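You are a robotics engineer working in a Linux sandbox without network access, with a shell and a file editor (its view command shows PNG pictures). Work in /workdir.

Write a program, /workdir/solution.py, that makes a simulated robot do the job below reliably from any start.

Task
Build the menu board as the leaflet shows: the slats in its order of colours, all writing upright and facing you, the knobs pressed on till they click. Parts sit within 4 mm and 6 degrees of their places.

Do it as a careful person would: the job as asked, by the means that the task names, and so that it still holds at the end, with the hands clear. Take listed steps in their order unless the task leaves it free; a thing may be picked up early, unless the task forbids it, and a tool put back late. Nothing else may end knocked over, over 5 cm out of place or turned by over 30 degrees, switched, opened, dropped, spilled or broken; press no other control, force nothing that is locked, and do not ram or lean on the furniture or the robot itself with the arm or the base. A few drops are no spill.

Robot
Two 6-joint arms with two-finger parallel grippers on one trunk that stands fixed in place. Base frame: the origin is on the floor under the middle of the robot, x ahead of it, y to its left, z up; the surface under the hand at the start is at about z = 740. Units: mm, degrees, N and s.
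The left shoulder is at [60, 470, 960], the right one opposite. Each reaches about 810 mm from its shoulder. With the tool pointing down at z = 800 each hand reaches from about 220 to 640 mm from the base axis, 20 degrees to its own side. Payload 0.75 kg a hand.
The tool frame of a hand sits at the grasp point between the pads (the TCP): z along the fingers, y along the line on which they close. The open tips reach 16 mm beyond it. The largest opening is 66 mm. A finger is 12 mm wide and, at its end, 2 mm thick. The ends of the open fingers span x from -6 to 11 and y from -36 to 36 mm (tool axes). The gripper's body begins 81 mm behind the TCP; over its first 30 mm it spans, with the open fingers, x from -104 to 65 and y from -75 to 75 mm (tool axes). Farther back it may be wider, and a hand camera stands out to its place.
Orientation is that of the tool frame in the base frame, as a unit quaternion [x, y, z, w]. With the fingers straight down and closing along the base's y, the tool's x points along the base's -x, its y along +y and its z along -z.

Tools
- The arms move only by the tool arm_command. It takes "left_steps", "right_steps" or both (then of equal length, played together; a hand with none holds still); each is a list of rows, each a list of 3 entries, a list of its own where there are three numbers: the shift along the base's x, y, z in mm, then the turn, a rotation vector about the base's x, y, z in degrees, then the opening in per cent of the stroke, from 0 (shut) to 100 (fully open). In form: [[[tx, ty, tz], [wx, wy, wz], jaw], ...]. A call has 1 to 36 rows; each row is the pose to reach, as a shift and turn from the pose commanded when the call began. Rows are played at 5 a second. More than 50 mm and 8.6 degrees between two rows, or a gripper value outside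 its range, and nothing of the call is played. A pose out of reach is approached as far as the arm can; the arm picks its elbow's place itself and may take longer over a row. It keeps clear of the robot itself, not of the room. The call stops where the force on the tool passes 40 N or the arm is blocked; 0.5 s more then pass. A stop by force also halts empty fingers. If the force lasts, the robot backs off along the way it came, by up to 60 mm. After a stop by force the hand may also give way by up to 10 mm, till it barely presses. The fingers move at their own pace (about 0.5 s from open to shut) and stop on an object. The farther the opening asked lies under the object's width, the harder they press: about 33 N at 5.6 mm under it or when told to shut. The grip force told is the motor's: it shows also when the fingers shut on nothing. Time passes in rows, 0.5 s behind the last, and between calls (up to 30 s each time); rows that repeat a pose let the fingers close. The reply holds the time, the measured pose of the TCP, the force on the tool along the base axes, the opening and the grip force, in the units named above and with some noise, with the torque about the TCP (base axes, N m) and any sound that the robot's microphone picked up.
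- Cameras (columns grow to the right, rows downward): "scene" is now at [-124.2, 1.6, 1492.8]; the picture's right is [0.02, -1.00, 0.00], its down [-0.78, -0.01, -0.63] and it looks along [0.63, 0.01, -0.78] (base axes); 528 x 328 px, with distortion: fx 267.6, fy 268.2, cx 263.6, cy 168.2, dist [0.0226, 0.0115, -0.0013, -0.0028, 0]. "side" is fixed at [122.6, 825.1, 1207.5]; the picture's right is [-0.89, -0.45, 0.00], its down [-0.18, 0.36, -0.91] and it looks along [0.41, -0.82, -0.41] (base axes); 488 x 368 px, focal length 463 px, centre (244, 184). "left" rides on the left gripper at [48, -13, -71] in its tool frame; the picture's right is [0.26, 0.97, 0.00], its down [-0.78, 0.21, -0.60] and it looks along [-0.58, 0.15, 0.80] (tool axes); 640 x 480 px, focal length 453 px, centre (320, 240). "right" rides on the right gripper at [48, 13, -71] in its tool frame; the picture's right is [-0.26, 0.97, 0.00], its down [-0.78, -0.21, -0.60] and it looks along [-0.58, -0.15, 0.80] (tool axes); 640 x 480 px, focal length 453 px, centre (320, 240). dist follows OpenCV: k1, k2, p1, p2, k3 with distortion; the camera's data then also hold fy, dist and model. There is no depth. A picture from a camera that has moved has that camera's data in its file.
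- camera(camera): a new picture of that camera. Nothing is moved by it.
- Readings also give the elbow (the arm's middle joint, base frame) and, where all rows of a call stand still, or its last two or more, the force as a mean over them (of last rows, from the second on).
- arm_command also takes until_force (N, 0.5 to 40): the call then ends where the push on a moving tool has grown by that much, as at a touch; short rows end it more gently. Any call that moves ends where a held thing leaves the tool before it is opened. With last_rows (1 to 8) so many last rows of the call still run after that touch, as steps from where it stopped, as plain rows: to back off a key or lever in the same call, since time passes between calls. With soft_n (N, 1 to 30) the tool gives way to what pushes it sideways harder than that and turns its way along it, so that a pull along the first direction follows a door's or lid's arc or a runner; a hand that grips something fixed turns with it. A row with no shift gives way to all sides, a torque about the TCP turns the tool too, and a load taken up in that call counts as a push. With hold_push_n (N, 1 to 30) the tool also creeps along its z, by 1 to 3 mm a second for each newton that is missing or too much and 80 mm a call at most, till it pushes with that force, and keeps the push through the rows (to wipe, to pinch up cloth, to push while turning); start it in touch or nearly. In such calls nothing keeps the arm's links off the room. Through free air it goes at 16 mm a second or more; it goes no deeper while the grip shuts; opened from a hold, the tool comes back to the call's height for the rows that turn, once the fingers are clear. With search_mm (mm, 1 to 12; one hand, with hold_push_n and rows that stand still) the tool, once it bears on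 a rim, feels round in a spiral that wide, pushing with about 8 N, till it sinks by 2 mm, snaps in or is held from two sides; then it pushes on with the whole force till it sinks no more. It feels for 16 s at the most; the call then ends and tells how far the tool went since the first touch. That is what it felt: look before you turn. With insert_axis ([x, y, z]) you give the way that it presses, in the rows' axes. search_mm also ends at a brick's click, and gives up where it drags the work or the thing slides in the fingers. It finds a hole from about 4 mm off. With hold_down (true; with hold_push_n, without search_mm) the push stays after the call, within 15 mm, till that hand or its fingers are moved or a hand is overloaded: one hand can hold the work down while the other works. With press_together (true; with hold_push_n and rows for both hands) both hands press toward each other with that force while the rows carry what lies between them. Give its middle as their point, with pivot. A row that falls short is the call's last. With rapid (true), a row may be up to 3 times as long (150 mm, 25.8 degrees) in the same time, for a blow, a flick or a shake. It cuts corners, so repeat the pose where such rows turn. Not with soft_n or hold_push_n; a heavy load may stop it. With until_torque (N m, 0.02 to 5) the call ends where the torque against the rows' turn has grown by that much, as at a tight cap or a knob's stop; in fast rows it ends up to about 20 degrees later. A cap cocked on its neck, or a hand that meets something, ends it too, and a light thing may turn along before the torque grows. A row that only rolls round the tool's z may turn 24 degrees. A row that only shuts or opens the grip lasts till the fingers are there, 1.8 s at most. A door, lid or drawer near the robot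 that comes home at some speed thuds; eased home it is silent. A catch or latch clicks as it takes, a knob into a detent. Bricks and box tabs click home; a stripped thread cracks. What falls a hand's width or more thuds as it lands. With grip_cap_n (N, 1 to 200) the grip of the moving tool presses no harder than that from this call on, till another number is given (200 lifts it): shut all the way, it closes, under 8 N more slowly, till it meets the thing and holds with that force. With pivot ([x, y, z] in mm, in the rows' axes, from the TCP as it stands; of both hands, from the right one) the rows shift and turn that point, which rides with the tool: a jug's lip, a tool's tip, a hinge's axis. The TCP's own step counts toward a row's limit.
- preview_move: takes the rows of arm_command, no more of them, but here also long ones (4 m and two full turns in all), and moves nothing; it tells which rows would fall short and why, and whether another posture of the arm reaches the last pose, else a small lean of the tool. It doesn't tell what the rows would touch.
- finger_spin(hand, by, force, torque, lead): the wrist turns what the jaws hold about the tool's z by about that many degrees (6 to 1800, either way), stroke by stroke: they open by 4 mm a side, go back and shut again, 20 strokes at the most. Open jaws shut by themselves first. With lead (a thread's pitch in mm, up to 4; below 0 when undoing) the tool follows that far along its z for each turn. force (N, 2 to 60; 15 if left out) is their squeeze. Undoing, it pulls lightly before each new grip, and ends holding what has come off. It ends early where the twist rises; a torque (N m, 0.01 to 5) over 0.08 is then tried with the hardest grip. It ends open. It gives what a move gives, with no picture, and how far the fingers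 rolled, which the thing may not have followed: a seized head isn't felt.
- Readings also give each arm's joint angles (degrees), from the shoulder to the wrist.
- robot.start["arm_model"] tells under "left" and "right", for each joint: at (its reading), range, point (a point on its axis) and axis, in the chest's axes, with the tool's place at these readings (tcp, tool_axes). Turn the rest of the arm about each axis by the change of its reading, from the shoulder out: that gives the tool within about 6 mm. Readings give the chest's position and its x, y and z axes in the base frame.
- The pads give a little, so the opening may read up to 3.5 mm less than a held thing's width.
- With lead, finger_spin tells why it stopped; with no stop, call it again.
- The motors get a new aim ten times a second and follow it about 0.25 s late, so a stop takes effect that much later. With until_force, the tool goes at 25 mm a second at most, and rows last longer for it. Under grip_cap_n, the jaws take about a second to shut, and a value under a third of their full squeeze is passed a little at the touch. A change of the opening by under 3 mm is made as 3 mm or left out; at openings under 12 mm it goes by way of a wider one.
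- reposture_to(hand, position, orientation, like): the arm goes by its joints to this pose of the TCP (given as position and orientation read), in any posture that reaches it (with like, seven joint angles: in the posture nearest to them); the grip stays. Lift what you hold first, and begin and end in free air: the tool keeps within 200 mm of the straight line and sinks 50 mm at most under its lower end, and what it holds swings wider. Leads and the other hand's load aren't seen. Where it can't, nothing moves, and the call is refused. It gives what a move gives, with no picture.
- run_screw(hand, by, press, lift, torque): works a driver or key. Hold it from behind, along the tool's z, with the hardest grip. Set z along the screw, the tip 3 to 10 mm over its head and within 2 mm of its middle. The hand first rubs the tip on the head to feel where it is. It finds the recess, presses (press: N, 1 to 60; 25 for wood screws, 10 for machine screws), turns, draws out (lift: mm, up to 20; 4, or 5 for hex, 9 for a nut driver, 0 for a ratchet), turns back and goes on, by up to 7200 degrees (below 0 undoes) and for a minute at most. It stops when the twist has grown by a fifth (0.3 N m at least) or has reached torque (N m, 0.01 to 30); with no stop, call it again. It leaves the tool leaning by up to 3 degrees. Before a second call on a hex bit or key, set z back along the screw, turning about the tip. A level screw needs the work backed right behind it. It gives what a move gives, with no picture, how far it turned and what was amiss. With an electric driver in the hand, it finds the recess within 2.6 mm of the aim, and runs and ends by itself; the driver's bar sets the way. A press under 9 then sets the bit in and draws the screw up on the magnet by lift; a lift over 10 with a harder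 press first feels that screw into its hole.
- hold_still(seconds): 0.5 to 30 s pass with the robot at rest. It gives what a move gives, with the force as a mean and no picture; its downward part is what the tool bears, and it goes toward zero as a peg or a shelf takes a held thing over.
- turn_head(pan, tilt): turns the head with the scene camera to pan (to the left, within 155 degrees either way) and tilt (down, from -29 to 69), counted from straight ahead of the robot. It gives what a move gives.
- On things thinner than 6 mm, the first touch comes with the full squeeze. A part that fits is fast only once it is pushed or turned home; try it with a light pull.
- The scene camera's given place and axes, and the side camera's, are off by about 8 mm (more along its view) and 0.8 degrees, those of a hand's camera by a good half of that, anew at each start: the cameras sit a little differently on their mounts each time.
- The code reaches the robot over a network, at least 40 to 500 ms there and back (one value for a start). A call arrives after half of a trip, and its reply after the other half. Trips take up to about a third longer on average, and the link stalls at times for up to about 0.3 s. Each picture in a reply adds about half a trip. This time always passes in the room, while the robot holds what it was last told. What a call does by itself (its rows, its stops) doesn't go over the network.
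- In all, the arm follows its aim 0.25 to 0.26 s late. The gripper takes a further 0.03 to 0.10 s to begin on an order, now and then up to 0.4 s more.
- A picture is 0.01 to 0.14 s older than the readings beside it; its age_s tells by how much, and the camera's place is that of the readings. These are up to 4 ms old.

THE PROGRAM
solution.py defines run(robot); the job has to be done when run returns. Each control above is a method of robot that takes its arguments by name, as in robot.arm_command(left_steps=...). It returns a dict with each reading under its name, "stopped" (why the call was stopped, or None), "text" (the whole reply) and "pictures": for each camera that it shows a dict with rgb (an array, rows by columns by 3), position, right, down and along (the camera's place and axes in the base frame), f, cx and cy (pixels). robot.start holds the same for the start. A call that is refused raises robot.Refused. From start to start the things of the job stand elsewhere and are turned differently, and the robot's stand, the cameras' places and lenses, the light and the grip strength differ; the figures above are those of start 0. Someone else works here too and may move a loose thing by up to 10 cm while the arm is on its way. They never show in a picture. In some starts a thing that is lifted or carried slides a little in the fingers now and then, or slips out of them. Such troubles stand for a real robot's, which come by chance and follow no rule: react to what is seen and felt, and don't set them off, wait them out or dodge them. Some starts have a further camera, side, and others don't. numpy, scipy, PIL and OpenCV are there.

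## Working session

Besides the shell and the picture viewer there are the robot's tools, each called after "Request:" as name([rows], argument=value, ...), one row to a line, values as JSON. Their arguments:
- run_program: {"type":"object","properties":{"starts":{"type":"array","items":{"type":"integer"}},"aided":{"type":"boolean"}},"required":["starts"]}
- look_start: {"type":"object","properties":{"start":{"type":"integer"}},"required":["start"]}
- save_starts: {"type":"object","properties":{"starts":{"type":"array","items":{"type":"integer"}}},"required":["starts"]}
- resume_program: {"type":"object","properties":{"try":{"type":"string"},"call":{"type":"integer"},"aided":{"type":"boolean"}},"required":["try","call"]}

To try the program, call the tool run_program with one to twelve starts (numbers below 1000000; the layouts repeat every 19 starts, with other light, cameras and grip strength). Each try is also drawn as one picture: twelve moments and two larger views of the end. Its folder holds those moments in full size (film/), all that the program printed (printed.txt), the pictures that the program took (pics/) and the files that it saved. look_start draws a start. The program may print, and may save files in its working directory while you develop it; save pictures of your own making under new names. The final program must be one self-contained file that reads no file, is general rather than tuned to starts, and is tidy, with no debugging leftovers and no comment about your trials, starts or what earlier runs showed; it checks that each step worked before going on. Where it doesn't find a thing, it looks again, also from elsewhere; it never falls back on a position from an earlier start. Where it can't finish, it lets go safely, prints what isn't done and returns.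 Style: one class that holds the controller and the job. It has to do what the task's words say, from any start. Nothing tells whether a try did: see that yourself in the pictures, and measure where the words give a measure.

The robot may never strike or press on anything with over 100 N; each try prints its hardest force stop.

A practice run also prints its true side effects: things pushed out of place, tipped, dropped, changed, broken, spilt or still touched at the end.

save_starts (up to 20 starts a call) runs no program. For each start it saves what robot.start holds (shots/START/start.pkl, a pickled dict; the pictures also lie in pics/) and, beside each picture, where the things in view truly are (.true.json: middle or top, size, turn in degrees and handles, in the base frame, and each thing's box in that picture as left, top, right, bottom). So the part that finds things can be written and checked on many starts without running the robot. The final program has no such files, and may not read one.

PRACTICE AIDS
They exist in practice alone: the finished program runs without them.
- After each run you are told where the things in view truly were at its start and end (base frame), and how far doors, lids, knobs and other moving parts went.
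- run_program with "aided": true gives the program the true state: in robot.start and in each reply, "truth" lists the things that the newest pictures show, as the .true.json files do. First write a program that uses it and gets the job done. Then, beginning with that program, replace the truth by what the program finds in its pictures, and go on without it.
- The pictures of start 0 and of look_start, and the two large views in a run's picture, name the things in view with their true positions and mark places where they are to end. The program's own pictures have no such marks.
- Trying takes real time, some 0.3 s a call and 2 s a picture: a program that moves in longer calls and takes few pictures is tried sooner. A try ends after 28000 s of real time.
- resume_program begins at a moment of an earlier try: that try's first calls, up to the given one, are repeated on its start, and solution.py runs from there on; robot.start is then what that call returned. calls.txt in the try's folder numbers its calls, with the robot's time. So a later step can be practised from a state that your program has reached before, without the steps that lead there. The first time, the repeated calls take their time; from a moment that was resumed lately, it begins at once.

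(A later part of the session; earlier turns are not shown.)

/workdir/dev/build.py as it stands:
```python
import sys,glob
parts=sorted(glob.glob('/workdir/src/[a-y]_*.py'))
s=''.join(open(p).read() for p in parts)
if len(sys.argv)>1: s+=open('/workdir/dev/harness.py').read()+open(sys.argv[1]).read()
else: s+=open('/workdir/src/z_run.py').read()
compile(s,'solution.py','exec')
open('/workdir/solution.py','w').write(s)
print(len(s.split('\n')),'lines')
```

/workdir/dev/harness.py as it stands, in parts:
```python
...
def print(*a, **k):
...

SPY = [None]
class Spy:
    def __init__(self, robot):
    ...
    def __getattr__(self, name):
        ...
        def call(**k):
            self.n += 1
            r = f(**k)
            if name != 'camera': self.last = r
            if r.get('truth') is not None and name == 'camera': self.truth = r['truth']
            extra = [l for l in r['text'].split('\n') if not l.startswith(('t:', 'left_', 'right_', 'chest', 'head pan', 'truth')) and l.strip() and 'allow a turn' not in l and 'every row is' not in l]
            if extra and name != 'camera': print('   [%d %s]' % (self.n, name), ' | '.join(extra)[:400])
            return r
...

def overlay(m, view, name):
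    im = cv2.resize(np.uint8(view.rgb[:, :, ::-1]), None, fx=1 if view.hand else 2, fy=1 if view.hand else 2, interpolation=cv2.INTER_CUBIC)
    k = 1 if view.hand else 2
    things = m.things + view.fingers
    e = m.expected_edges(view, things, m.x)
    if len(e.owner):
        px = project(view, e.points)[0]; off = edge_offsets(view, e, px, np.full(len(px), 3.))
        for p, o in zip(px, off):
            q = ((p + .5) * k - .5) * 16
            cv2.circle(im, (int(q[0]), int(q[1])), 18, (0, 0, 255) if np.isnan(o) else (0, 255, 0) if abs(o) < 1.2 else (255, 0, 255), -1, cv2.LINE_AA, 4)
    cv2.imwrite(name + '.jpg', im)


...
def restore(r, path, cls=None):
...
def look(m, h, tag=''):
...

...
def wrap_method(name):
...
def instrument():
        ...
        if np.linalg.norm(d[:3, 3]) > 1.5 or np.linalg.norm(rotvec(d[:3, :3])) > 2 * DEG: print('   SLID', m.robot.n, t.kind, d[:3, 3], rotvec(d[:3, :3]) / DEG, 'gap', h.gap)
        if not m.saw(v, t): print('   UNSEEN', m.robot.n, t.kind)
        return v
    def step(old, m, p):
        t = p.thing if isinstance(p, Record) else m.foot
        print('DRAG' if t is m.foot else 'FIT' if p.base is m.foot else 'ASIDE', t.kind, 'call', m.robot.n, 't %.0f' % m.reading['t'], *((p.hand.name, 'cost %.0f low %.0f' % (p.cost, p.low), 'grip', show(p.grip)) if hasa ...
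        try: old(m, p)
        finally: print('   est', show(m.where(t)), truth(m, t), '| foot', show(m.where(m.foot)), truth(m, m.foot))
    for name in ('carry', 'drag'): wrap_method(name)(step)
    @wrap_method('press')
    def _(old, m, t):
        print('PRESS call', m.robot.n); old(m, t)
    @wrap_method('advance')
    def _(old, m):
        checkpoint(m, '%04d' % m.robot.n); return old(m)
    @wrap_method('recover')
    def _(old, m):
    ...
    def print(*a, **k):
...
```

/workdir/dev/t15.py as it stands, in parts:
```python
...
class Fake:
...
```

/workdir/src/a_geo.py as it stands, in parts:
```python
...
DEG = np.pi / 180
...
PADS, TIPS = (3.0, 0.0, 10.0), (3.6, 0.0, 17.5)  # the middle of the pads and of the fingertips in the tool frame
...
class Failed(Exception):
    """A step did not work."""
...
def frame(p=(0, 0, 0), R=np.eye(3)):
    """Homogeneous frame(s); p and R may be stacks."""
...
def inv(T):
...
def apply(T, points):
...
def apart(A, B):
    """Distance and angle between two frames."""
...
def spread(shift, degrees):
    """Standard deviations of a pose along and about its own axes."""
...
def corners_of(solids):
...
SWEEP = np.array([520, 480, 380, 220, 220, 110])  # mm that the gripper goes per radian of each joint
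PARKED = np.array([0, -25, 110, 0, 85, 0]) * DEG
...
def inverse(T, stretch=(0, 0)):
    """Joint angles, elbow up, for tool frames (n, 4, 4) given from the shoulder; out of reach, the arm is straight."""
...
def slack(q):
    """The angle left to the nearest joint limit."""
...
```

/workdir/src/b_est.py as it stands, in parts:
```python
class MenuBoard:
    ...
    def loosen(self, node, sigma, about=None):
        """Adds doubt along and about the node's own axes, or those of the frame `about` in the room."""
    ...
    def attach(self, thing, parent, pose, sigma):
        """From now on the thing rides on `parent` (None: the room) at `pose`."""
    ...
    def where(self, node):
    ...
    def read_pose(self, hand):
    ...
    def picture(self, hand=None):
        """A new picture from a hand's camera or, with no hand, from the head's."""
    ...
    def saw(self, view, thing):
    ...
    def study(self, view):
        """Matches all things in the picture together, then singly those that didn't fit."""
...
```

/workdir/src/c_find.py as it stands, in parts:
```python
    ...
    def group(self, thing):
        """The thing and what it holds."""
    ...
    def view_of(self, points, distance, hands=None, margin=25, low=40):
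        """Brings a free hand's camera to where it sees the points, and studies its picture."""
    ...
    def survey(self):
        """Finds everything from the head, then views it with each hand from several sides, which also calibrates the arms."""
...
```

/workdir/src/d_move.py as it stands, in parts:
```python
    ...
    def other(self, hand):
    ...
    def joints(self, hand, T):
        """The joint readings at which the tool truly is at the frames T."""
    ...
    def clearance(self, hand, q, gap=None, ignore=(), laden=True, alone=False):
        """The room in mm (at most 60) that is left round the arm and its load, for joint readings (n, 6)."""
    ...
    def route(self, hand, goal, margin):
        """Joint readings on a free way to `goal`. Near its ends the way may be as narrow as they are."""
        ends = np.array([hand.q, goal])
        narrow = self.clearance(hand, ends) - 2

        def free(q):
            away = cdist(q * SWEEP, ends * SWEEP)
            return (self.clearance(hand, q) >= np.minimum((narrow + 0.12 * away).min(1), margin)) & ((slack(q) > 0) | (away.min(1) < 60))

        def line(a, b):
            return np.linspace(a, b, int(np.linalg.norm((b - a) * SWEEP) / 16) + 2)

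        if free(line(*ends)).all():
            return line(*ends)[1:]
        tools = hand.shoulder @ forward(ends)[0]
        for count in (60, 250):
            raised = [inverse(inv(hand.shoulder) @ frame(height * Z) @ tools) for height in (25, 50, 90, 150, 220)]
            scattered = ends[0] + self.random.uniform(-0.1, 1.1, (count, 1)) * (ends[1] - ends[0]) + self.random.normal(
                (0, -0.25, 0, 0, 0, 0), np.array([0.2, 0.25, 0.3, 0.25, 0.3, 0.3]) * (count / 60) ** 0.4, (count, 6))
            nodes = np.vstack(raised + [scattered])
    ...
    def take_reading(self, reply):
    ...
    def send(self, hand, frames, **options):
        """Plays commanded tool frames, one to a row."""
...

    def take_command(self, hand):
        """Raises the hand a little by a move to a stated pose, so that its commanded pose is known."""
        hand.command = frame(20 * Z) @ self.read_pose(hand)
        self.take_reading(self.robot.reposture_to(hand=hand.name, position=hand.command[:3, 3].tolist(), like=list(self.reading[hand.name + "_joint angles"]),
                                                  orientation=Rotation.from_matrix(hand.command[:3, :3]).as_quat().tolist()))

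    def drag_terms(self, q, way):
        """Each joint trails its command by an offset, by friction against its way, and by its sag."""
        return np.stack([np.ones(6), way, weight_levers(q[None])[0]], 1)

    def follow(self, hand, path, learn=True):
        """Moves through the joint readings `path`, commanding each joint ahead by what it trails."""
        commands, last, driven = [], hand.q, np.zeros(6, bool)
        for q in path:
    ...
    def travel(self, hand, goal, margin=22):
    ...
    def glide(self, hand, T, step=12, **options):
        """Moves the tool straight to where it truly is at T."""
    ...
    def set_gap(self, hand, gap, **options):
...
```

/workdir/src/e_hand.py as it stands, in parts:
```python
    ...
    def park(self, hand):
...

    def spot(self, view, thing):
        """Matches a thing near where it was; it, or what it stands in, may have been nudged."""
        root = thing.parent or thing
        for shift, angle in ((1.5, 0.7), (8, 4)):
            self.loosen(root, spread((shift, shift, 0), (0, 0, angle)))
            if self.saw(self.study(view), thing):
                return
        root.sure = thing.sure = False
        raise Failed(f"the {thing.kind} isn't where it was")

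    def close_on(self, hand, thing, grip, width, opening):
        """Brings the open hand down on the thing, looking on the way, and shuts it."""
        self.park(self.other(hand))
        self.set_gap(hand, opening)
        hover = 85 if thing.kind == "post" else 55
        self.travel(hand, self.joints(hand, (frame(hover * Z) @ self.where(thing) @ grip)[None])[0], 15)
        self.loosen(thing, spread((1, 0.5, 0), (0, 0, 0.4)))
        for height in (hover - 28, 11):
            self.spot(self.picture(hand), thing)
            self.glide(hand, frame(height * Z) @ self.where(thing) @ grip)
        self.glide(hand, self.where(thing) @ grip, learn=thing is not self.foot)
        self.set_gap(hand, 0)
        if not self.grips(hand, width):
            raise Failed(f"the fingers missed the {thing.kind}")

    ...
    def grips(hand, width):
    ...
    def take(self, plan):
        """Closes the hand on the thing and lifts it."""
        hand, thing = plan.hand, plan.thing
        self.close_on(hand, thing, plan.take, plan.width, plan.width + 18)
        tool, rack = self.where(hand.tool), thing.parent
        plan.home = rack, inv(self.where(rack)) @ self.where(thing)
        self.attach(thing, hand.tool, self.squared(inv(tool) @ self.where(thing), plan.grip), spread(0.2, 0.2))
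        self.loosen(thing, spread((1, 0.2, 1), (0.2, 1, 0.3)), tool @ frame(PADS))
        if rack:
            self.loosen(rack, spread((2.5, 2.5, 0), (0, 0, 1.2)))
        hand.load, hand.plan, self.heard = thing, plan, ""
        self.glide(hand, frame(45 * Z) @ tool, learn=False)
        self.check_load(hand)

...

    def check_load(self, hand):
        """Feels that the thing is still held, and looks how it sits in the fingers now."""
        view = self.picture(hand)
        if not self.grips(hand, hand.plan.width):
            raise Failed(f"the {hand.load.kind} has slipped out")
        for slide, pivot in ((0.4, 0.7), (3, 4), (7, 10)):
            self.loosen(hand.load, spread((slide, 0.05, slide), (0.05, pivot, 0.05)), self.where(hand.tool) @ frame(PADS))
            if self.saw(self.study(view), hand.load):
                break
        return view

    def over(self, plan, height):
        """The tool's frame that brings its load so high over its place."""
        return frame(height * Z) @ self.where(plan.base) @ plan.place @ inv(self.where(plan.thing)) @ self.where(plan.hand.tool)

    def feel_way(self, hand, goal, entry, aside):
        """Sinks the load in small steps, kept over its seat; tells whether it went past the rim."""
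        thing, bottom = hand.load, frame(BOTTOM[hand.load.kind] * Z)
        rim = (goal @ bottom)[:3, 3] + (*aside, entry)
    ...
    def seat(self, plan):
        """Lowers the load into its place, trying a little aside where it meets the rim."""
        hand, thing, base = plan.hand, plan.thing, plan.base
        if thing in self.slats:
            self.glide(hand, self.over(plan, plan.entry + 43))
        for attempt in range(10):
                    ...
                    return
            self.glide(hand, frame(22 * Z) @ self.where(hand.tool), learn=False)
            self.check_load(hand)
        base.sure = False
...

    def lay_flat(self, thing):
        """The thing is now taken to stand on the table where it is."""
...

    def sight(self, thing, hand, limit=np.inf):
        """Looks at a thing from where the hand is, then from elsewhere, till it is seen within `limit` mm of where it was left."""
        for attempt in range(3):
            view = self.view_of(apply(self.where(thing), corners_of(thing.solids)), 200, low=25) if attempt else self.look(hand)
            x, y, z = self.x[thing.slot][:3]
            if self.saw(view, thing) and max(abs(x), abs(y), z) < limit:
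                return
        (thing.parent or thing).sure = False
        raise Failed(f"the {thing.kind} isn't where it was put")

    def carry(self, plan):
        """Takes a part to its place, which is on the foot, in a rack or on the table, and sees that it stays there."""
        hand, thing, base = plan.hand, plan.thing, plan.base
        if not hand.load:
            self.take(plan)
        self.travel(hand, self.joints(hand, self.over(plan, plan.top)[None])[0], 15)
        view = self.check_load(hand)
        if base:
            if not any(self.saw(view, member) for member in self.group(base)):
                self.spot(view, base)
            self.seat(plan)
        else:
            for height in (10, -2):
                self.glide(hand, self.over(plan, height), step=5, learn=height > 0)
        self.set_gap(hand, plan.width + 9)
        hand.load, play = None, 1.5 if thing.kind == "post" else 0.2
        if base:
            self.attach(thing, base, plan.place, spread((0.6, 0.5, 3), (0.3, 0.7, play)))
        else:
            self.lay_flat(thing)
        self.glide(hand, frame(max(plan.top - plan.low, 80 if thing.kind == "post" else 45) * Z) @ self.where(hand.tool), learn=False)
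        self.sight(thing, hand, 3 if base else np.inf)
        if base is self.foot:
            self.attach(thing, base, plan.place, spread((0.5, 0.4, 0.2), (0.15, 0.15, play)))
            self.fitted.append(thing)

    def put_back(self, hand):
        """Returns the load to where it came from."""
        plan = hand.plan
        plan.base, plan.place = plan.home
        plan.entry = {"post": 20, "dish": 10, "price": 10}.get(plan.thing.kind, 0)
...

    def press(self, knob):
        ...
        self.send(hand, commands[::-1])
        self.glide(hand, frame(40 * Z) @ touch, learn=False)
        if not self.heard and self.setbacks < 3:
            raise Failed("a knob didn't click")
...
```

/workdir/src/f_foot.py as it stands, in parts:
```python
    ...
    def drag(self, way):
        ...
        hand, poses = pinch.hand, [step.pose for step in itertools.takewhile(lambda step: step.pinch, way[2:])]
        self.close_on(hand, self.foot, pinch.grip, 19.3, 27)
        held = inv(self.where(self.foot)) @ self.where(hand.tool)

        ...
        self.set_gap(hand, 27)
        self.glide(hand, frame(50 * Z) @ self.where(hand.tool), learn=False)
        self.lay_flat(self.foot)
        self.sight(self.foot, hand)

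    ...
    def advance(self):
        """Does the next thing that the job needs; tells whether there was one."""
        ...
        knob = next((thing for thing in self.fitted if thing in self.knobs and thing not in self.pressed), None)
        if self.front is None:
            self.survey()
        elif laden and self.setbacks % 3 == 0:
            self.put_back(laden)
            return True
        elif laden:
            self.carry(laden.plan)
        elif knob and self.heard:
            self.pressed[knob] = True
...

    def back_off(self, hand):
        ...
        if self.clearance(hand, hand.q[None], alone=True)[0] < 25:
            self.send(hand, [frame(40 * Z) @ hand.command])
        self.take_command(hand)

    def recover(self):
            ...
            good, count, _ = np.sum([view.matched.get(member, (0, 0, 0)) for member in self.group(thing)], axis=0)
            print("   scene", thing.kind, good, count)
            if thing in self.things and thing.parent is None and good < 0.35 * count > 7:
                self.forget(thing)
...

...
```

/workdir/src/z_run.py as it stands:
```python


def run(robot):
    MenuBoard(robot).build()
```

```bash
cd /workdir && grep -B4 -A8 "SLID 209 post" runs/029_start*/log.txt | cut -c1-200;  grep -l "SLID 144 post" runs/027*/log.txt; grep -h -B3 -A8 "SLID 144 post" runs/027_start*/log.txt | cut -c1-200; grep -h -B2 -A14 "feel.*False" runs/029_start35/log.txt | grep -v "  look" | cut -c1-150 | head -30; python3 - <<'E'
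import pickle
exec(open('dev/mock.py').read())
m=restore(Fake(),'029_start34/ck_0000.pkl');print(m.reading['text'][:700]);print(m.left.q/DEG,m.right.q/DEG,[m.clearance(h,h.q[None]) for h in m.hands])
E
```

```text
runs/029_start31/log.txt-FIT post call 192 t 389 right cost 0 low 0 grip [ 3.  0. 42.] yaw 180.0 tilt 180.0
runs/029_start31/log.txt-    look 209 right !post:10/90 !price rack:0/18 !price:0/19
runs/029_start31/log.txt-    look 209 right !post:13/91 !price rack:0/18 !price:0/19
runs/029_start31/log.txt-    look 209 right !price rack:2/33 !price:0/24
runs/029_start31/log.txt:   SLID 209 post [-1.22 -0.08 29.55] [0.06 0.25 0.12] gap 22.9
runs/029_start31/log.txt-    look 212 right !price rack:1/28 !price:0/23
runs/029_start31/log.txt-   feel 218 True steps 5 [0. 0.] [-0.12 -0.02 -3.71] [1.0, 0.6, 1.0]
runs/029_start31/log.txt-    look 220 right !price rack:2/32 !price:0/24
runs/029_start31/log.txt-    look 225 right !price rack:2/40 !price:0/21
runs/029_start31/log.txt-    look 228 right !rail:5/15
runs/029_start31/log.txt-   est [387.1 -76.1 843. ] yaw -91.5 tilt 0.0 true [385. -74. 843.] yaw -91 tilt 0 | foot [388.2 -31.  755.1] yaw -91.5 tilt 0.0 true [386. -29. 755.] yaw -91 tilt 0
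runs/029_start31/log.txt-FIT post call 228 t 445 right cost 0 low 0 grip [ 3.  0. 42.] yaw 180.0 tilt 180.0
runs/029_start31/log.txt-   feel 256 True steps 8 [0. 0.] [-0.13  0.52 -4.68] [1.0, 1.3, 0.3]
runs/027_start15/log.txt
FIT post call 130 t 318 right cost 0 low 0 grip [ 3.  0. 42.] yaw 180.0 tilt 180.0
    look 144 right !post:34/110
    look 144 right !post:31/111
   SLID 144 post [-1.21 -0.15 24.59] [0.51 1.28 0.19] gap 22.8
   feel 160 True steps 9 [0. 0.] [-0.32 -0.28 -4.64] [1.6, 2.4, 0.5]
   est [286.6 -93.6 843.6] yaw -90.8 tilt 0.5 true [288. -94. 843.] yaw -91 tilt 0 | foot [288.  -48.2 755.8] yaw -90.8 tilt 0.5 true [289. -49. 755.] yaw -91 tilt 0
FIT post call 170 t 388 right cost 0 low 0 grip [ 3.  0. 42.] yaw 180.0 tilt 180.0
   feel 196 True steps 6 [0. 0.] [ 0.79  0.08 -4.33] [1.5, 2.2, -0.3]
   est [ 285.6 -172.5  843.5] yaw -90.8 tilt 0.4 true [ 287. -173.  843.] yaw -91 tilt 0 | foot [287.9 -48.2 756. ] yaw -90.8 tilt 0.4 true [289. -49. 755.] yaw -91 tilt 0
FIT dish call 203 t 439 left cost 22 low 32 grip [20.3  0.  20.9] yaw 180.0 tilt 165.0
   feel 232 True steps 7 [0. 0.] [-0.88  0.4  -5.34] [0.4, -1.6, 1.0]
   est [288.1  -8.8 787.1] yaw -90.8 tilt 0.2 true [290.  -9. 786.] yaw -91 tilt 0 | foot [287.7 -48.3 756. ] yaw -90.8 tilt 0.2 true [289. -49. 755.] yaw -91 tilt 0
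FIT post call 136 t 336 right cost 12 low 0 grip [ 8.7  0.  37.7] yaw 180.0 tilt 140.0
   feel 170 False steps 13 [0. 0.] [-2.41  0.27  0.21] [3.9, 5.2, 5.8]
   feel 181 True steps 4 [0.3  0.78] [-0.72  1.16 -3.54] [2.3, 3.4, 0.4]
   est [393.5 125.4 843.1] yaw -90.9 tilt 0.0 true [391. 124. 843.] yaw -91 tilt 0 | foot [391.7   1.5 755. ] yaw -90.9 tilt 0.0 true [389.  -1. 755.]
FIT post call 188 t 422 right cost 0 low 0 grip [ 3.  0. 42.] yaw 180.0 tilt 180.0
   feel 216 False steps 8 [0. 0.] [-1.83  0.15  0.32] [2.2, 4.3, 7.5]
   feel 232 False steps 9 [0.3  0.78] [-2.24  2.01  0.33] [4.8, 5.5, 6.8]
   feel 247 False steps 8 [-0.71 -0.59] [-1.13  0.31  0.5 ] [1.6, 3.1, 9.4]
   feel 260 False steps 6 [ 0.97 -0.1 ] [-2.13  0.51 -0.01] [2.0, 4.6, 7.2]
   feel 274 False steps 7 [-0.91  1.03] [-2.38 -0.44  0.29] [2.7, 3.9, 7.5]
   feel 292 False steps 11 [ 0.5  -1.85] [1.25 1.28 0.45] [2.6, 2.8, 8.4]
   feel 310 False steps 11 [0.18 2.21] [-3.59  0.27  0.42] [2.4, 3.9, 7.8]
   feel 327 True steps 10 [-0.92 -1.9 ] [ 1.03  0.41 -4.16] [3.1, 3.7, -0.1]
   est [391.1 -43.4 843. ] yaw -90.8 tilt 0.0 true [389. -45. 843.] yaw -91 tilt 0 | foot [391.8   1.6 755. ] yaw -90.8 tilt 0.0 true [389.  -1. 755.]
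FIT post call 337 t 625 right cost 0 low 0 grip [ 3.  0. 42.] yaw 180.0 tilt 180.0
   feel 364 True steps 7 [0. 0.] [ 0.16  0.04 -3.52] [1.8, 2.0, 1.0]
   est [ 390.2 -122.4  843.1] yaw -90.8 tilt 0.1 true [ 388. -124.  843.] yaw -91 tilt 0 | foot [391.8   1.6 755. ] yaw -90.8 tilt 0.1 true [389.  -1.
FIT dish call 371 t 679 left cost 22 low 32 grip [20.3  0.  20.9] yaw 180.0 tilt 165.0
   feel 400 True steps 7 [0. 0.] [ 0.79 -0.19 -5.62] [1.8, -2.6, 0.6]
   est [392.3  41.1 786.1] yaw -90.8 tilt 0.1 true [389.  39. 786.] yaw -91 tilt 0 | foot [391.8   1.5 755.1] yaw -90.8 tilt 0.1 true [389.  -1. 755.]
FIT price call 407 t 745 right cost 36 low 72 grip [ 3.   0.  20.5] yaw 180.0 tilt 180.0
   feel 434 True steps 5 [0. 0.] [ 0.2  -0.01 -4.34] [3.0, 3.4, -0.4]
t: 0.0
left_position: [351.7, -15.6, 957.3]
left_orientation: [0.004, 1.0, 0.01, -0.006]
left_ft_force: [1.0, -0.7, 1.0]
left_wrist_torque: [0.03, 0.02, -0.01]
left_finger_gap: 66.0
left_grasp_force: 0.1
left_joint angles: [59.0, 55.4, 0.0, 20.0, 0.0, 106.0, 58.6]
left_elbow: [205.0, 229.0, 1081.0]
right_position: [355.9, -429.5, 1027.0]
right_orientation: [0.0, 1.0, -0.001, -0.009]
right_ft_force: [-0.5, 0.0, 1.1]
right_wrist_torque: [0.01, 0.0, -0.03]
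right_finger_gap: 66.0
right_grasp_force: 0.0
right_joint angles: [7.8, -10.3, 0.0, 107.8, 0.0, 83.6, 7.7]
right_elbow: [65.0, -469.0, 1266.2]
chest position: [0.0, 0.0, 959.8]
chest axes: [[1.0, -0.0002, 0.0], [0.0002, 1.0, 0.0], [0.0, 0.0, 
[-59.01  55.43  19.8    0.01 106.1  -58.55] [  7.78 -10.41 107.86   0.03  83.59   7.77] [array([-10.48]), array([59.83])]
```

```bash
cd /workdir && ls runs/029_start35/v02[0-6]*.jpg | xargs -n1 basename | tr '\n' ' '; python3 dev/sheet.py /tmp/a.png 3 0.9 runs/029_start36/v0162.jpg runs/029_start36/v0174.jpg runs/029_start36/v0192.jpg runs/029_start35/v0207.jpg runs/029_start35/v0219.jpg runs/029_start35/v0222.jpg
```

```text
v0201.jpg v0204.jpg v0207.jpg v0219.jpg v0222.jpg v0235.jpg v0238.jpg v0250.jpg v0253.jpg v0263.jpg v0266.jpg 
```

View /tmp/a.png

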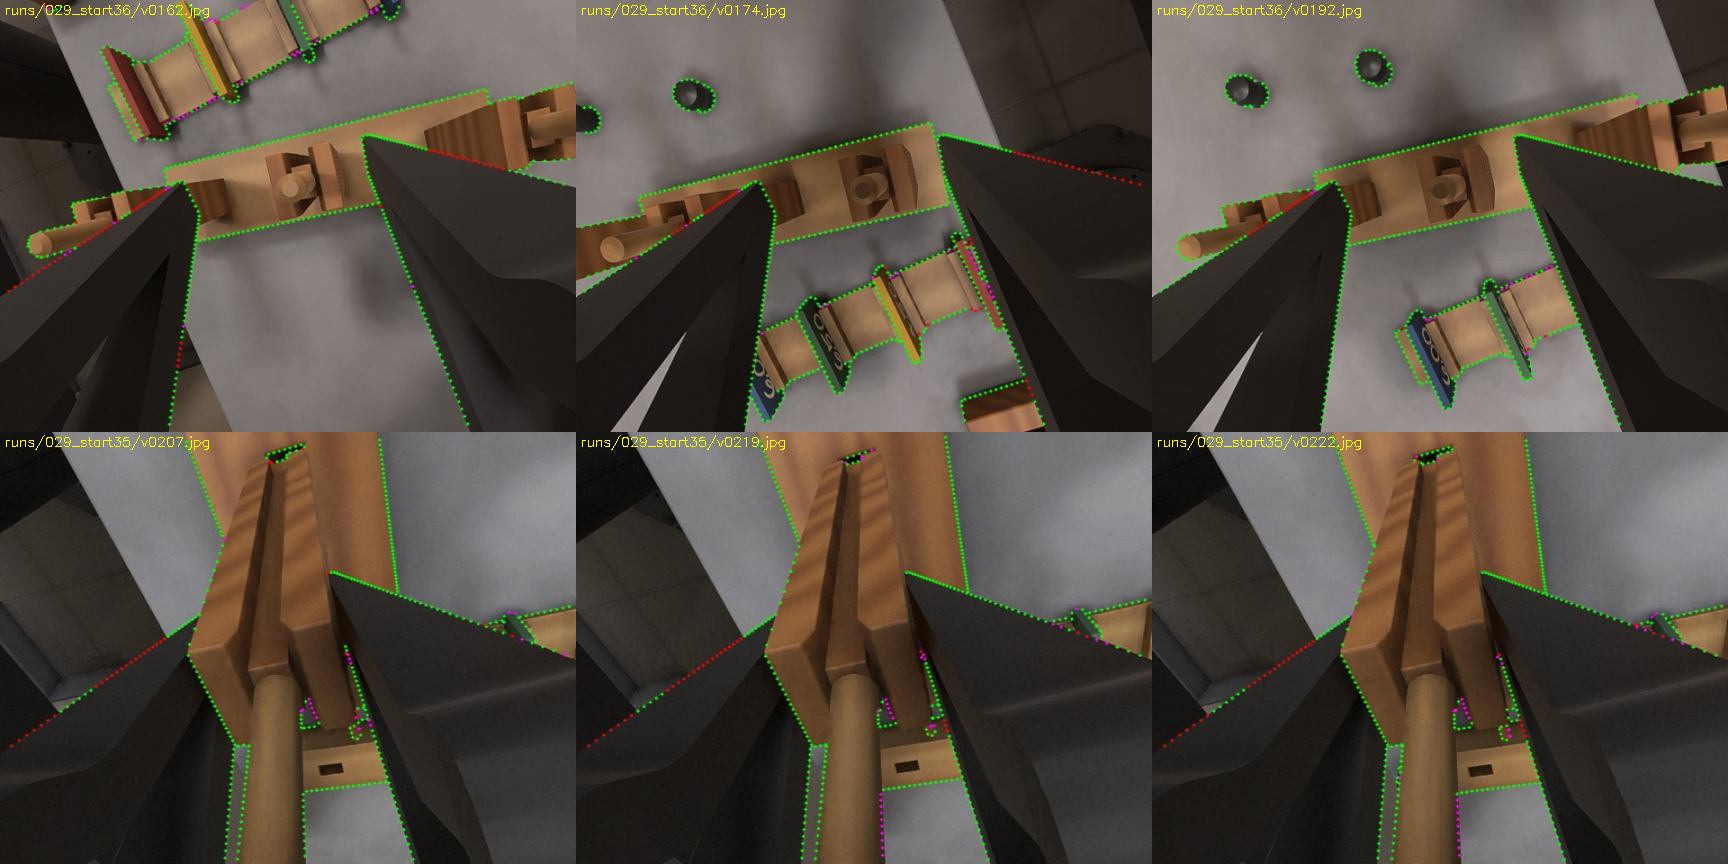

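```bash
cd /workdir && python3 dev/sheet.py /tmp/a.png 3 0.8 runs/029_start31/v0206.jpg runs/029_start31/v0209.jpg runs/029_start31/v0220.jpg runs/027_start15/v0138.jpg runs/027_start15/v0144.jpg runs/027_start15/v0147.jpg; ls runs/027_start15/v01[34]*
```

```text
runs/027_start15/v0130.jpg
runs/027_start15/v0135.jpg
runs/027_start15/v0138.jpg
runs/027_start15/v0144.jpg
runs/027_start15/v0147.jpg
```

View /tmp/a.png

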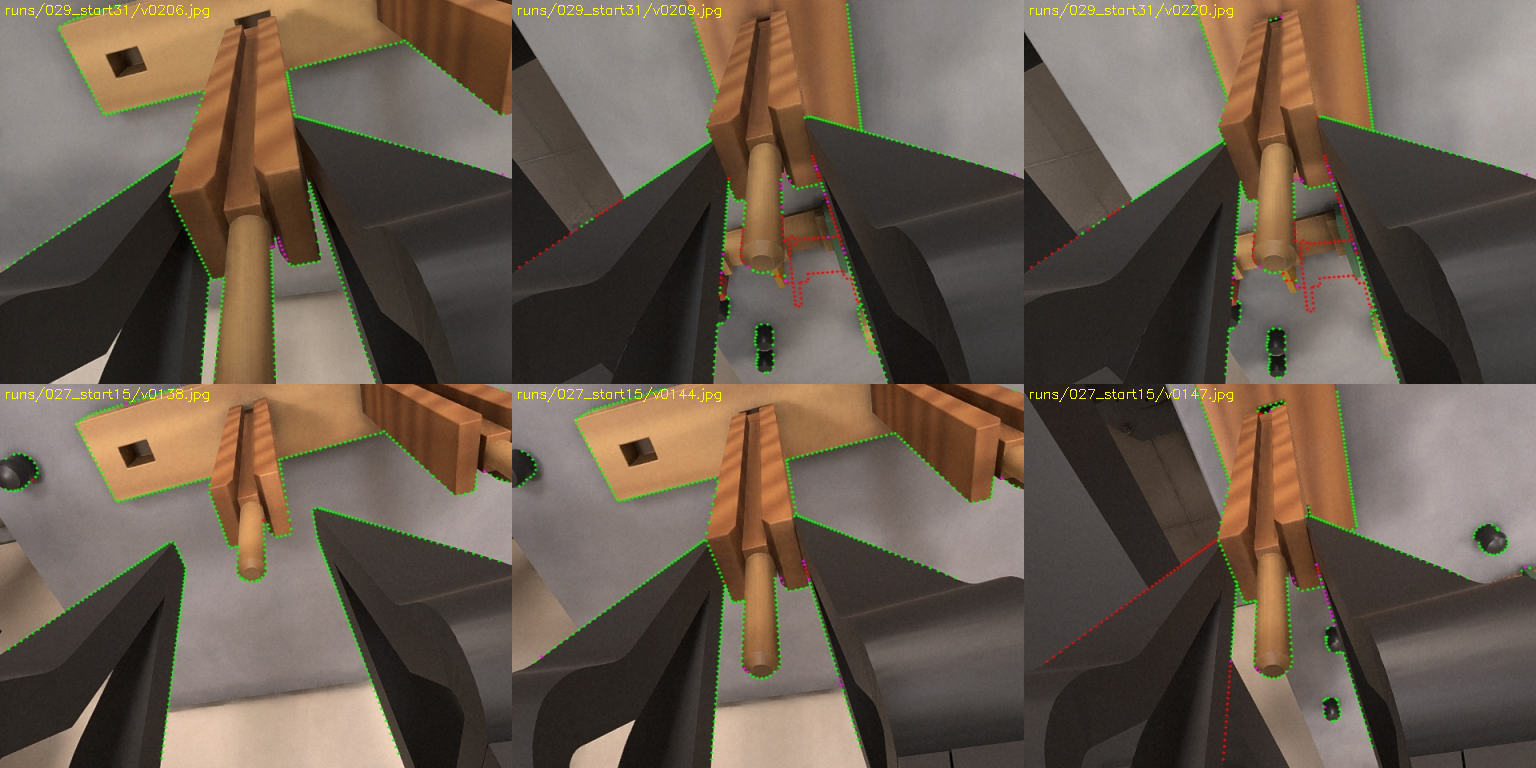

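```bash
cd /workdir && cat > dev/ed.py <<'E'
A,B,C,D,E,F=['/workdir/src/'+x for x in('a_geo.py','b_est.py','c_find.py','d_move.py','e_hand.py','f_foot.py')]
H='/workdir/dev/harness.py'
def sub(path, old, new):
    s=open(path).read(); assert s.count(old)==1,(path,old,s.count(old))
    open(path,'w').write(s.replace(old,new))
def between_(path, a, b, new):
    s=open(path).read(); i=s.index(a); j=s.index(b,i) if b else len(s)
    open(path,'w').write(s[:i]+new+s[j:])
E
python3 - <<'E'
exec(open('/workdir/dev/ed.py').read())
sub(D,'''        narrow = self.clearance(hand, ends) - 2

        def free(q):
            away = cdist(q * SWEEP, ends * SWEEP)
            return (self.clearance(hand, q) >= np.minimum((narrow + 0.12 * away).min(1), margin)) & ((slack(q) > 0) | (away.min(1) < 60))
''','''        narrow = self.clearance(hand, ends) - 2
        if narrow[1] < -2:
            raise Failed(f"the {hand.name} arm has no room where it should go")

        def free(q):
            away = cdist(q * SWEEP, ends * SWEEP)
            least = np.maximum(narrow + 0.12 * away, np.minimum(narrow + 0.4 * away, 0)).min(1)
            return (self.clearance(hand, q) >= np.minimum(least, margin)) & ((slack(q) > 0) | (away.min(1) < 60))
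''')
between_(D,'    def take_command','    def drag_terms','''    def take_command(self, hand):
        """Draws the hand up and in a little by a move to a stated pose, so that its commanded pose is known."""
        hand.command = now = self.read_pose(hand)
        inward = (hand.shoulder - now)[:3, 3] * (1, 1, 0)
        for share in (0, 0.04, 0.1):
            T = frame(20 * Z + share * inward) @ now
            with contextlib.suppress(self.robot.Refused):
                self.take_reading(self.robot.reposture_to(hand=hand.name, position=T[:3, 3].tolist(), like=list(self.reading[hand.name + "_joint angles"]),
                                                          orientation=Rotation.from_matrix(T[:3, :3]).as_quat().tolist()))
                hand.command = T
                return

''')
between_(E,'    def spot','    def close_on','''    def spot(self, view, thing):
        """Matches a thing near where it was; it, or what it stands in, may have been nudged.
        Where it shows next to no outline itself, the things that it is together with stand in for it."""
        root = thing.parent or thing
        for shift, angle in ((1.5, 0.7), (8, 4)):
            self.loosen(root, spread((shift, shift, 0), (0, 0, angle)))
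            plain = self.study(view).matched.get(thing, (0, 0))[1] > 25
            if any(self.saw(view, member) for member in ([thing] if plain else self.group(root))):
                return
        root.sure = thing.sure = False
        raise Failed(f"the {thing.kind} isn't where it was")

''')
between_(E,'    def check_load','    def over','''    def check_load(self, hand):
        """Feels that the thing is still held, and looks how it sits in the fingers now. A long slide must fit clearly better than none."""
        view, thing = self.picture(hand), hand.load
        if not self.grips(hand, hand.plan.width):
            raise Failed(f"the {thing.kind} has slipped out")

        def good_after(slide, pivot):
            self.loosen(thing, spread((slide, 0.05, slide), (0.05, pivot, 0.05)), self.where(hand.tool) @ frame(PADS))
            return self.study(view).matched.get(thing, (0,))[0]
        unmoved = good_after(0.4, 0.7)
        for slide, pivot in ((3, 4), (13 if thing.kind == "post" else 7, 10)):
            if not self.saw(view, thing):
                before = self.x.copy(), self.P.copy(), dict(view.matched)
                if good_after(slide, pivot) < 1.3 * unmoved + 4 or not self.saw(view, thing):
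                    self.x, self.P, view.matched = before
        return view

''')
between_(E,'    def sight','    def put_back','''    def sight(self, thing, hand, limit=np.inf):
        """Looks at a thing from where the hand is, then from elsewhere; tells whether it is within `limit` mm of where it was left."""
        for attempt in range(3):
            view = self.view_of(apply(self.where(thing), corners_of(thing.solids)), 200, low=25) if attempt else self.look(hand)
            x, y, z = self.x[thing.slot][:3]
            if self.saw(view, thing) and max(abs(x), abs(y), z) < limit:
                return
        (thing.parent or thing).sure = False
        raise Failed(f"the {thing.kind} isn't where it was put")

    def carry(self, plan):
        """Takes a part to its place, which is on the foot, in a rack or on the table."""
        hand, thing, base = plan.hand, plan.thing, plan.base
        self.park(self.other(hand))
        if not hand.load:
            self.take(plan)
        self.travel(hand, self.joints(hand, self.over(plan, plan.top)[None])[0], 15)
        view = self.check_load(hand)
        if base:
            shown = [self.saw(view, member) for member in self.group(base) if view.matched.get(member, (0, 0))[1] > 25]
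            if shown and not any(shown):
                self.spot(view, base)
            self.seat(plan)
        else:
            for height in (10, -2):
                self.glide(hand, self.over(plan, height), step=5, learn=height > 0)
        self.set_gap(hand, plan.width + 9)
        hand.load = None
        if base:
            self.attach(thing, base, plan.place, spread((0.6, 0.5, 3), (0.3, 0.7, 1.5 if thing.kind == "post" else 0.2)))
        else:
            self.lay_flat(thing)
        self.rise(hand, plan.top - plan.low)
        if base is not self.foot:
            self.sight(thing, hand)

    def rise(self, hand, height):
        """Raises the hand straight, as far as the arm reaches."""
        frames = frame(np.outer(np.linspace(0, height, int(height / 12) + 2)[1:], Z)) @ self.where(hand.tool)
        path = self.joints(hand, frames)
        path = path[np.minimum.accumulate(slack(path)) > -3 * DEG]
        if len(path):
            self.follow(hand, path, learn=False)

    def check_fit(self, thing):
        """Sees that a part which has been let go on the foot sits in its place."""
        self.sight(thing, min(self.hands, key=lambda hand: apart(self.where(hand.tool), self.where(thing))[0]), 3)
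        self.attach(thing, self.foot, thing.pose, spread((0.5, 0.4, 0.2), (0.15, 0.15, 1.5 if thing.kind == "post" else 0.2)))
        self.fitted.append(thing)

''')
sub(E,'''        self.glide(hand, frame(45 * Z) @ tool, learn=False)
''','''        self.rise(hand, 45)
''')
sub(E,'''            self.glide(hand, frame(22 * Z) @ self.where(hand.tool), learn=False)
''','''            self.rise(hand, 22)
''')
sub(E,'''        self.glide(hand, frame(40 * Z) @ touch, learn=False)
''','''        self.rise(hand, 40)
''')
sub(E,'''        self.park(self.other(hand))
        self.set_gap(hand, opening)''','''        self.set_gap(hand, opening)''')
sub(F,'''        self.close_on(hand, self.foot, pinch.grip, 19.3, 27)''','''        self.park(self.other(hand))
        self.close_on(hand, self.foot, pinch.grip, 19.3, 27)''')
sub(F,'''        self.glide(hand, frame(50 * Z) @ self.where(hand.tool), learn=False)
''','''        self.rise(hand, 50)
''')
sub(F,'''        if self.front is None:
            self.survey()
''','''        unchecked = next((thing for thing in self.group(self.foot)[1:] if thing not in self.fitted), None)
        if self.front is None:
            self.survey()
        elif unchecked:
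            self.check_fit(unchecked)
''')
sub(F,'''        elif laden:
            self.carry(laden.plan)
''','''        elif laden:
            self.carry(laden.plan)
''')
sub(F,'''            self.send(hand, [frame(40 * Z) @ hand.command])
''','''            self.rise(hand, 40)
''')
sub(F,'''            print("   scene", thing.kind, good, count)
''','')
sub(H,"    for name in ('carry', 'drag')","""    @wrap_method('inch')
    def _(old, m, h, point, shift, yaw=0.):
        if not VERBOSE: return old(m, h, point, shift, yaw)
        local = apply(inv(m.where(h.tool)), [point]); q = h.q; c = inverse(inv(h.shoulder) @ h.command[None])[0]; old(m, h, point, shift, yaw)
        print('      inch want', np.array(shift), 'got', apply(m.where(h.tool), local)[0] - point, 'dcmd', (inverse(inv(h.shoulder) @ h.command[None])[0] - c) / DEG, 'dq', (h.q - q) / DEG, 'lag', (c - q) / DEG)
    for name in ('carry', 'drag')""")
sub(H,"SPY = [None]\n","SPY = [None]; VERBOSE = False\n")
sub(H," and 'every row is' not in l"," and 'every row is' not in l and 'stops so far' not in l")
E
cat > /tmp/e.py <<'E'
def run(robot):
    global VERBOSE
    VERBOSE=True
    instrument();m=restore(Spy(robot),'029_start35/ck_0188.pkl');print(m.right.drag/DEG)
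    m.advance();print(m.right.drag/DEG)
E
python3 dev/build.py /tmp/e.py; cat > dev/t28.py <<'E'
exec(open('mock.py').read())
m=restore(Fake(),'029_start34/ck_0000.pkl');h=m.left
for dz in(0,20):
    h.q=inverse(inv(h.shoulder)@frame(dz*Z+dz/20*.04*(h.shoulder-m.read_pose(h))[:3,3]*(1,1,0))@m.read_pose(h)[None])[0]
    try: p=m.route(h,PARKED,22);print(len(p),m.clearance(h,p).round())
    except Failed as e: print(e, m.clearance(h,np.linspace(h.q,PARKED,40)).round())
E
cd dev; python3 t28.py
```

```text
1755 lines
67 [-3.  4. 11. 18. 25. 31. 38. 44. 50. 57. 60. 60. 60. 60. 60. 60. 60. 60. 60. 60. 60. 60. 60. 60. 60. 60. 60. 60. 60. 60. 60. 60. 60. 60. 60. 60. 60. 60. 60. 60. 60. 60. 60. 60. 60. 60. 60. 60. 60.
 60. 60. 60. 60. 60. 60. 60. 60. 60. 60. 60. 60. 60. 60. 60. 60. 60. 60.]
59 [14. 19. 24. 29. 33. 38. 42. 46. 50. 54. 58. 60. 60. 60. 60. 60. 60. 60. 60. 60. 60. 60. 60. 60. 60. 60. 60. 60. 60. 60. 60. 60. 60. 60. 60. 60. 60. 60. 60. 60. 60. 60. 60. 60. 60. 60. 60. 60. 60.
 60. 60. 60. 60. 60. 60. 60. 60. 60. 60.]
```

Request:
resume_program(try="029_start35", call=188, aided=true)

```text
start 35: the program crashed; ended at 423 s after 0 calls; force stops 0; side effects: none; picture: runs/030_start35/film.png
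truly, at the start (base frame, mm): menu board foot middle [531.0, -3.0, 755.0], turned -83.0 degrees; grooved post middle [360.0, -293.0, 839.0], turned -93.0 degrees; grooved post middle [439.0, -298.0, 839.0], turned -93.0 degrees; grooved post middle [519.0, -302.0, 839.0], turned -93.0 degrees; dish slat middle [503.0, 286.0, 761.0], turned -99.0 degrees; dish slat middle [385.0, 305.0, 761.0], turned -99.0 degrees; dish slat middle [563.0, 277.0, 761.0], turned -99.0 degrees; dish slat middle [444.0, 296.0, 761.0], turned -99.0 degrees; price slat middle [447.0, -215.0, 761.0], turned -90.0 degrees; price slat middle [567.0, -215.0, 761.0], turned -90.0 degrees; price slat middle [387.0, -215.0, 761.0], turned -90.0 degrees; price slat middle [507.0, -215.0, 761.0], turned -90.0 degrees; top rail middle [377.0, 52.0, 753.0], turned 69.0 degrees; post knob middle [288.0, -306.0, 753.0], turned -98.0 degrees; post knob middle [470.0, -398.0, 753.0], turned 42.0 degrees; post knob middle [415.0, -122.0, 753.0], turned 57.0 degrees
truly, at the end (base frame, mm): menu board foot middle [389.0, -1.0, 755.0], turned -91.0 degrees; grooved post middle [359.0, -293.0, 839.0], turned -93.0 degrees; grooved post middle [391.0, 124.0, 843.0], turned -91.0 degrees; grooved post middle [519.0, -302.0, 839.0], turned -93.0 degrees; dish slat middle [503.0, 286.0, 761.0], turned -99.0 degrees; dish slat middle [385.0, 305.0, 761.0], turned -99.0 degrees; dish slat middle [563.0, 277.0, 761.0], turned -99.0 degrees; dish slat middle [444.0, 296.0, 761.0], turned -99.0 degrees; price slat middle [447.0, -215.0, 761.0], turned -90.0 degrees; price slat middle [567.0, -215.0, 761.0], turned -90.0 degrees; price slat middle [387.0, -215.0, 761.0], turned -90.0 degrees; price slat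 middle [507.0, -215.0, 761.0], turned -90.0 degrees; top rail middle [449.0, 448.0, 753.0], turned 1.0 degrees; post knob middle [288.0, -306.0, 753.0], turned -98.0 degrees; post knob middle [457.0, -465.0, 753.0], turned 152.0 degrees; slat rack middle [474.0, 291.0, 747.0], turned -99.0 degrees
Traceback (most recent call last):
  File "solution.py", line 1753, in run
    instrument();m=restore(Spy(robot),'029_start35/ck_0188.pkl');print(m.right.drag/DEG)
                                                                 ~~~~~^^^^^^^^^^^^^^^^^^
  File "solution.py", line 1747, in print
    if a and a[0] == 'Trouble:': say('@%d' % SPY[0].n, str(a[1]).replace('; the commanded pose is now the measured one', '')[:110])
             ^^^^^^^^^^^^^^^^^^
ValueError: The truth value of an array with more than one element is ambiguous. Use a.any() or a.all()
```

```bash
cd /workdir && sed -i "s/if a and a\[0\] == 'Trouble:'/if a and str(a[0]) == 'Trouble:'/" dev/harness.py && python3 dev/build.py /tmp/e.py
```

```text
1755 lines
```

Request:
resume_program(try="029_start35", call=188, aided=true)

```text
start 35: the program ran to its end; ended at 473 s after 31 calls; force stops 0; side effects: none; picture: runs/031_start35/film.png
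truly, at the start (base frame, mm): menu board foot middle [531.0, -3.0, 755.0], turned -83.0 degrees; grooved post middle [360.0, -293.0, 839.0], turned -93.0 degrees; grooved post middle [439.0, -298.0, 839.0], turned -93.0 degrees; grooved post middle [519.0, -302.0, 839.0], turned -93.0 degrees; dish slat middle [503.0, 286.0, 761.0], turned -99.0 degrees; dish slat middle [385.0, 305.0, 761.0], turned -99.0 degrees; dish slat middle [563.0, 277.0, 761.0], turned -99.0 degrees; dish slat middle [444.0, 296.0, 761.0], turned -99.0 degrees; price slat middle [447.0, -215.0, 761.0], turned -90.0 degrees; price slat middle [567.0, -215.0, 761.0], turned -90.0 degrees; price slat middle [387.0, -215.0, 761.0], turned -90.0 degrees; price slat middle [507.0, -215.0, 761.0], turned -90.0 degrees; top rail middle [377.0, 52.0, 753.0], turned 69.0 degrees; post knob middle [288.0, -306.0, 753.0], turned -98.0 degrees; post knob middle [470.0, -398.0, 753.0], turned 42.0 degrees; post knob middle [415.0, -122.0, 753.0], turned 57.0 degrees
truly, at the end (base frame, mm): menu board foot middle [389.0, -1.0, 755.0], turned -91.0 degrees; grooved post middle [389.0, -46.0, 843.0], turned -90.0 degrees; grooved post middle [391.0, 124.0, 843.0], turned -91.0 degrees; grooved post middle [518.0, -302.0, 839.0], turned -93.0 degrees; dish slat middle [503.0, 286.0, 761.0], turned -99.0 degrees; dish slat middle [385.0, 305.0, 761.0], turned -99.0 degrees; dish slat middle [563.0, 277.0, 761.0], turned -99.0 degrees; dish slat middle [444.0, 296.0, 761.0], turned -99.0 degrees; price slat middle [447.0, -215.0, 761.0], turned -90.0 degrees; price slat middle [567.0, -215.0, 761.0], turned -90.0 degrees; price slat middle [387.0, -215.0, 761.0], turned -90.0 degrees; price slat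 middle [507.0, -215.0, 761.0], turned -90.0 degrees; top rail middle [449.0, 448.0, 753.0], turned 1.0 degrees; post knob middle [288.0, -306.0, 753.0], turned -98.0 degrees; post knob middle [470.0, -398.0, 753.0], turned 42.0 degrees; post knob middle [457.0, -465.0, 753.0], turned 152.0 degrees
```

```bash
cd /workdir && cut -c1-230 runs/031_start35/log.txt | head -52
```

```text
[[-0.14  0.28  0.  ]
 [ 0.07  0.64 -2.52]
 [-0.52  0.49  0.38]
 [ 0.17  0.14 -2.18]
 [-0.27  0.12 -1.76]
 [-0.06  0.26  0.25]]
FIT post call 188 t 422 right cost 0 low 0 grip [ 3.  0. 42.] yaw 180.0 tilt 180.0
      inch want [ 0.56 -0.42 -2.2 ] got [ 0.9  -2.19 -2.88] dcmd [-0.31 -0.64  0.42 -0.12 -0.49 -0.43] dq [ 0.05  0.09  0.4  -0.45 -0.3  -0.02] lag [ 0.36 -0.58 -0.19 -0.46  0.01  0.19]
      inch want [-0.03  1.   -2.2 ] got [ 0.8   0.75 -0.29] dcmd [-0.   -0.    0.43  0.31 -0.63 -0.06] dq [ 0.   -0.04  0.14 -0.04 -0.32  0.02] lag [-0.01 -1.31 -0.16 -0.14 -0.18 -0.22]
      inch want [-0.55  0.51 -2.2 ] got [-0.79  0.29 -2.87] dcmd [-0.    0.    0.43  0.13 -0.51 -0.07] dq [ 0.02  0.04  0.5   0.11 -0.55 -0.15] lag [-0.01 -1.26  0.13  0.21 -0.49 -0.29]
      inch want [-0.03  0.32 -2.2 ] got [-0.48 -0.12 -2.67] dcmd [-0.    0.    0.43  0.04 -0.54  0.03] dq [-0.04  0.    0.52  0.11 -0.54 -0.04] lag [-0.03 -1.3   0.06  0.23 -0.44 -0.22]
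      inch want [ 0.28  0.4  -2.2 ] got [-0.18  0.57 -0.67] dcmd [-0.    0.    0.43  0.01 -0.59  0.02] dq [-0.01 -0.07  0.26  0.1  -0.32 -0.02] lag [ 0.01 -1.3  -0.03  0.16 -0.44 -0.15]
      inch want [ 0.39  0.03 -2.2 ] got [ 0.88  0.13 -3.42] dcmd [-0.    0.    0.43 -0.25 -0.55  0.02] dq [ 0.03  0.03  0.62 -0.16 -0.85  0.09] lag [ 0.02 -1.23  0.14  0.07 -0.71 -0.12]
   feel 214 True steps 6 [0. 0.] [-0.09  0.27 -5.03] [3.1, 3.2, 0.7]
   est [391.1 -43.5 843. ] yaw -90.8 tilt 0.0 true [388. -46. 858.] yaw -91 tilt 1 | foot [391.7   1.5 755. ] yaw -90.8 tilt 0.0 true [389.  -1. 755.] yaw -91 tilt 0
[[-0.01  0.31  0.  ]
 [ 0.09  0.64 -2.43]
 [-1.04  0.6   0.78]
 [-0.08  0.14 -2.32]
 [ 0.17  0.17 -2.47]
 [-0.03  0.23  0.25]]
```

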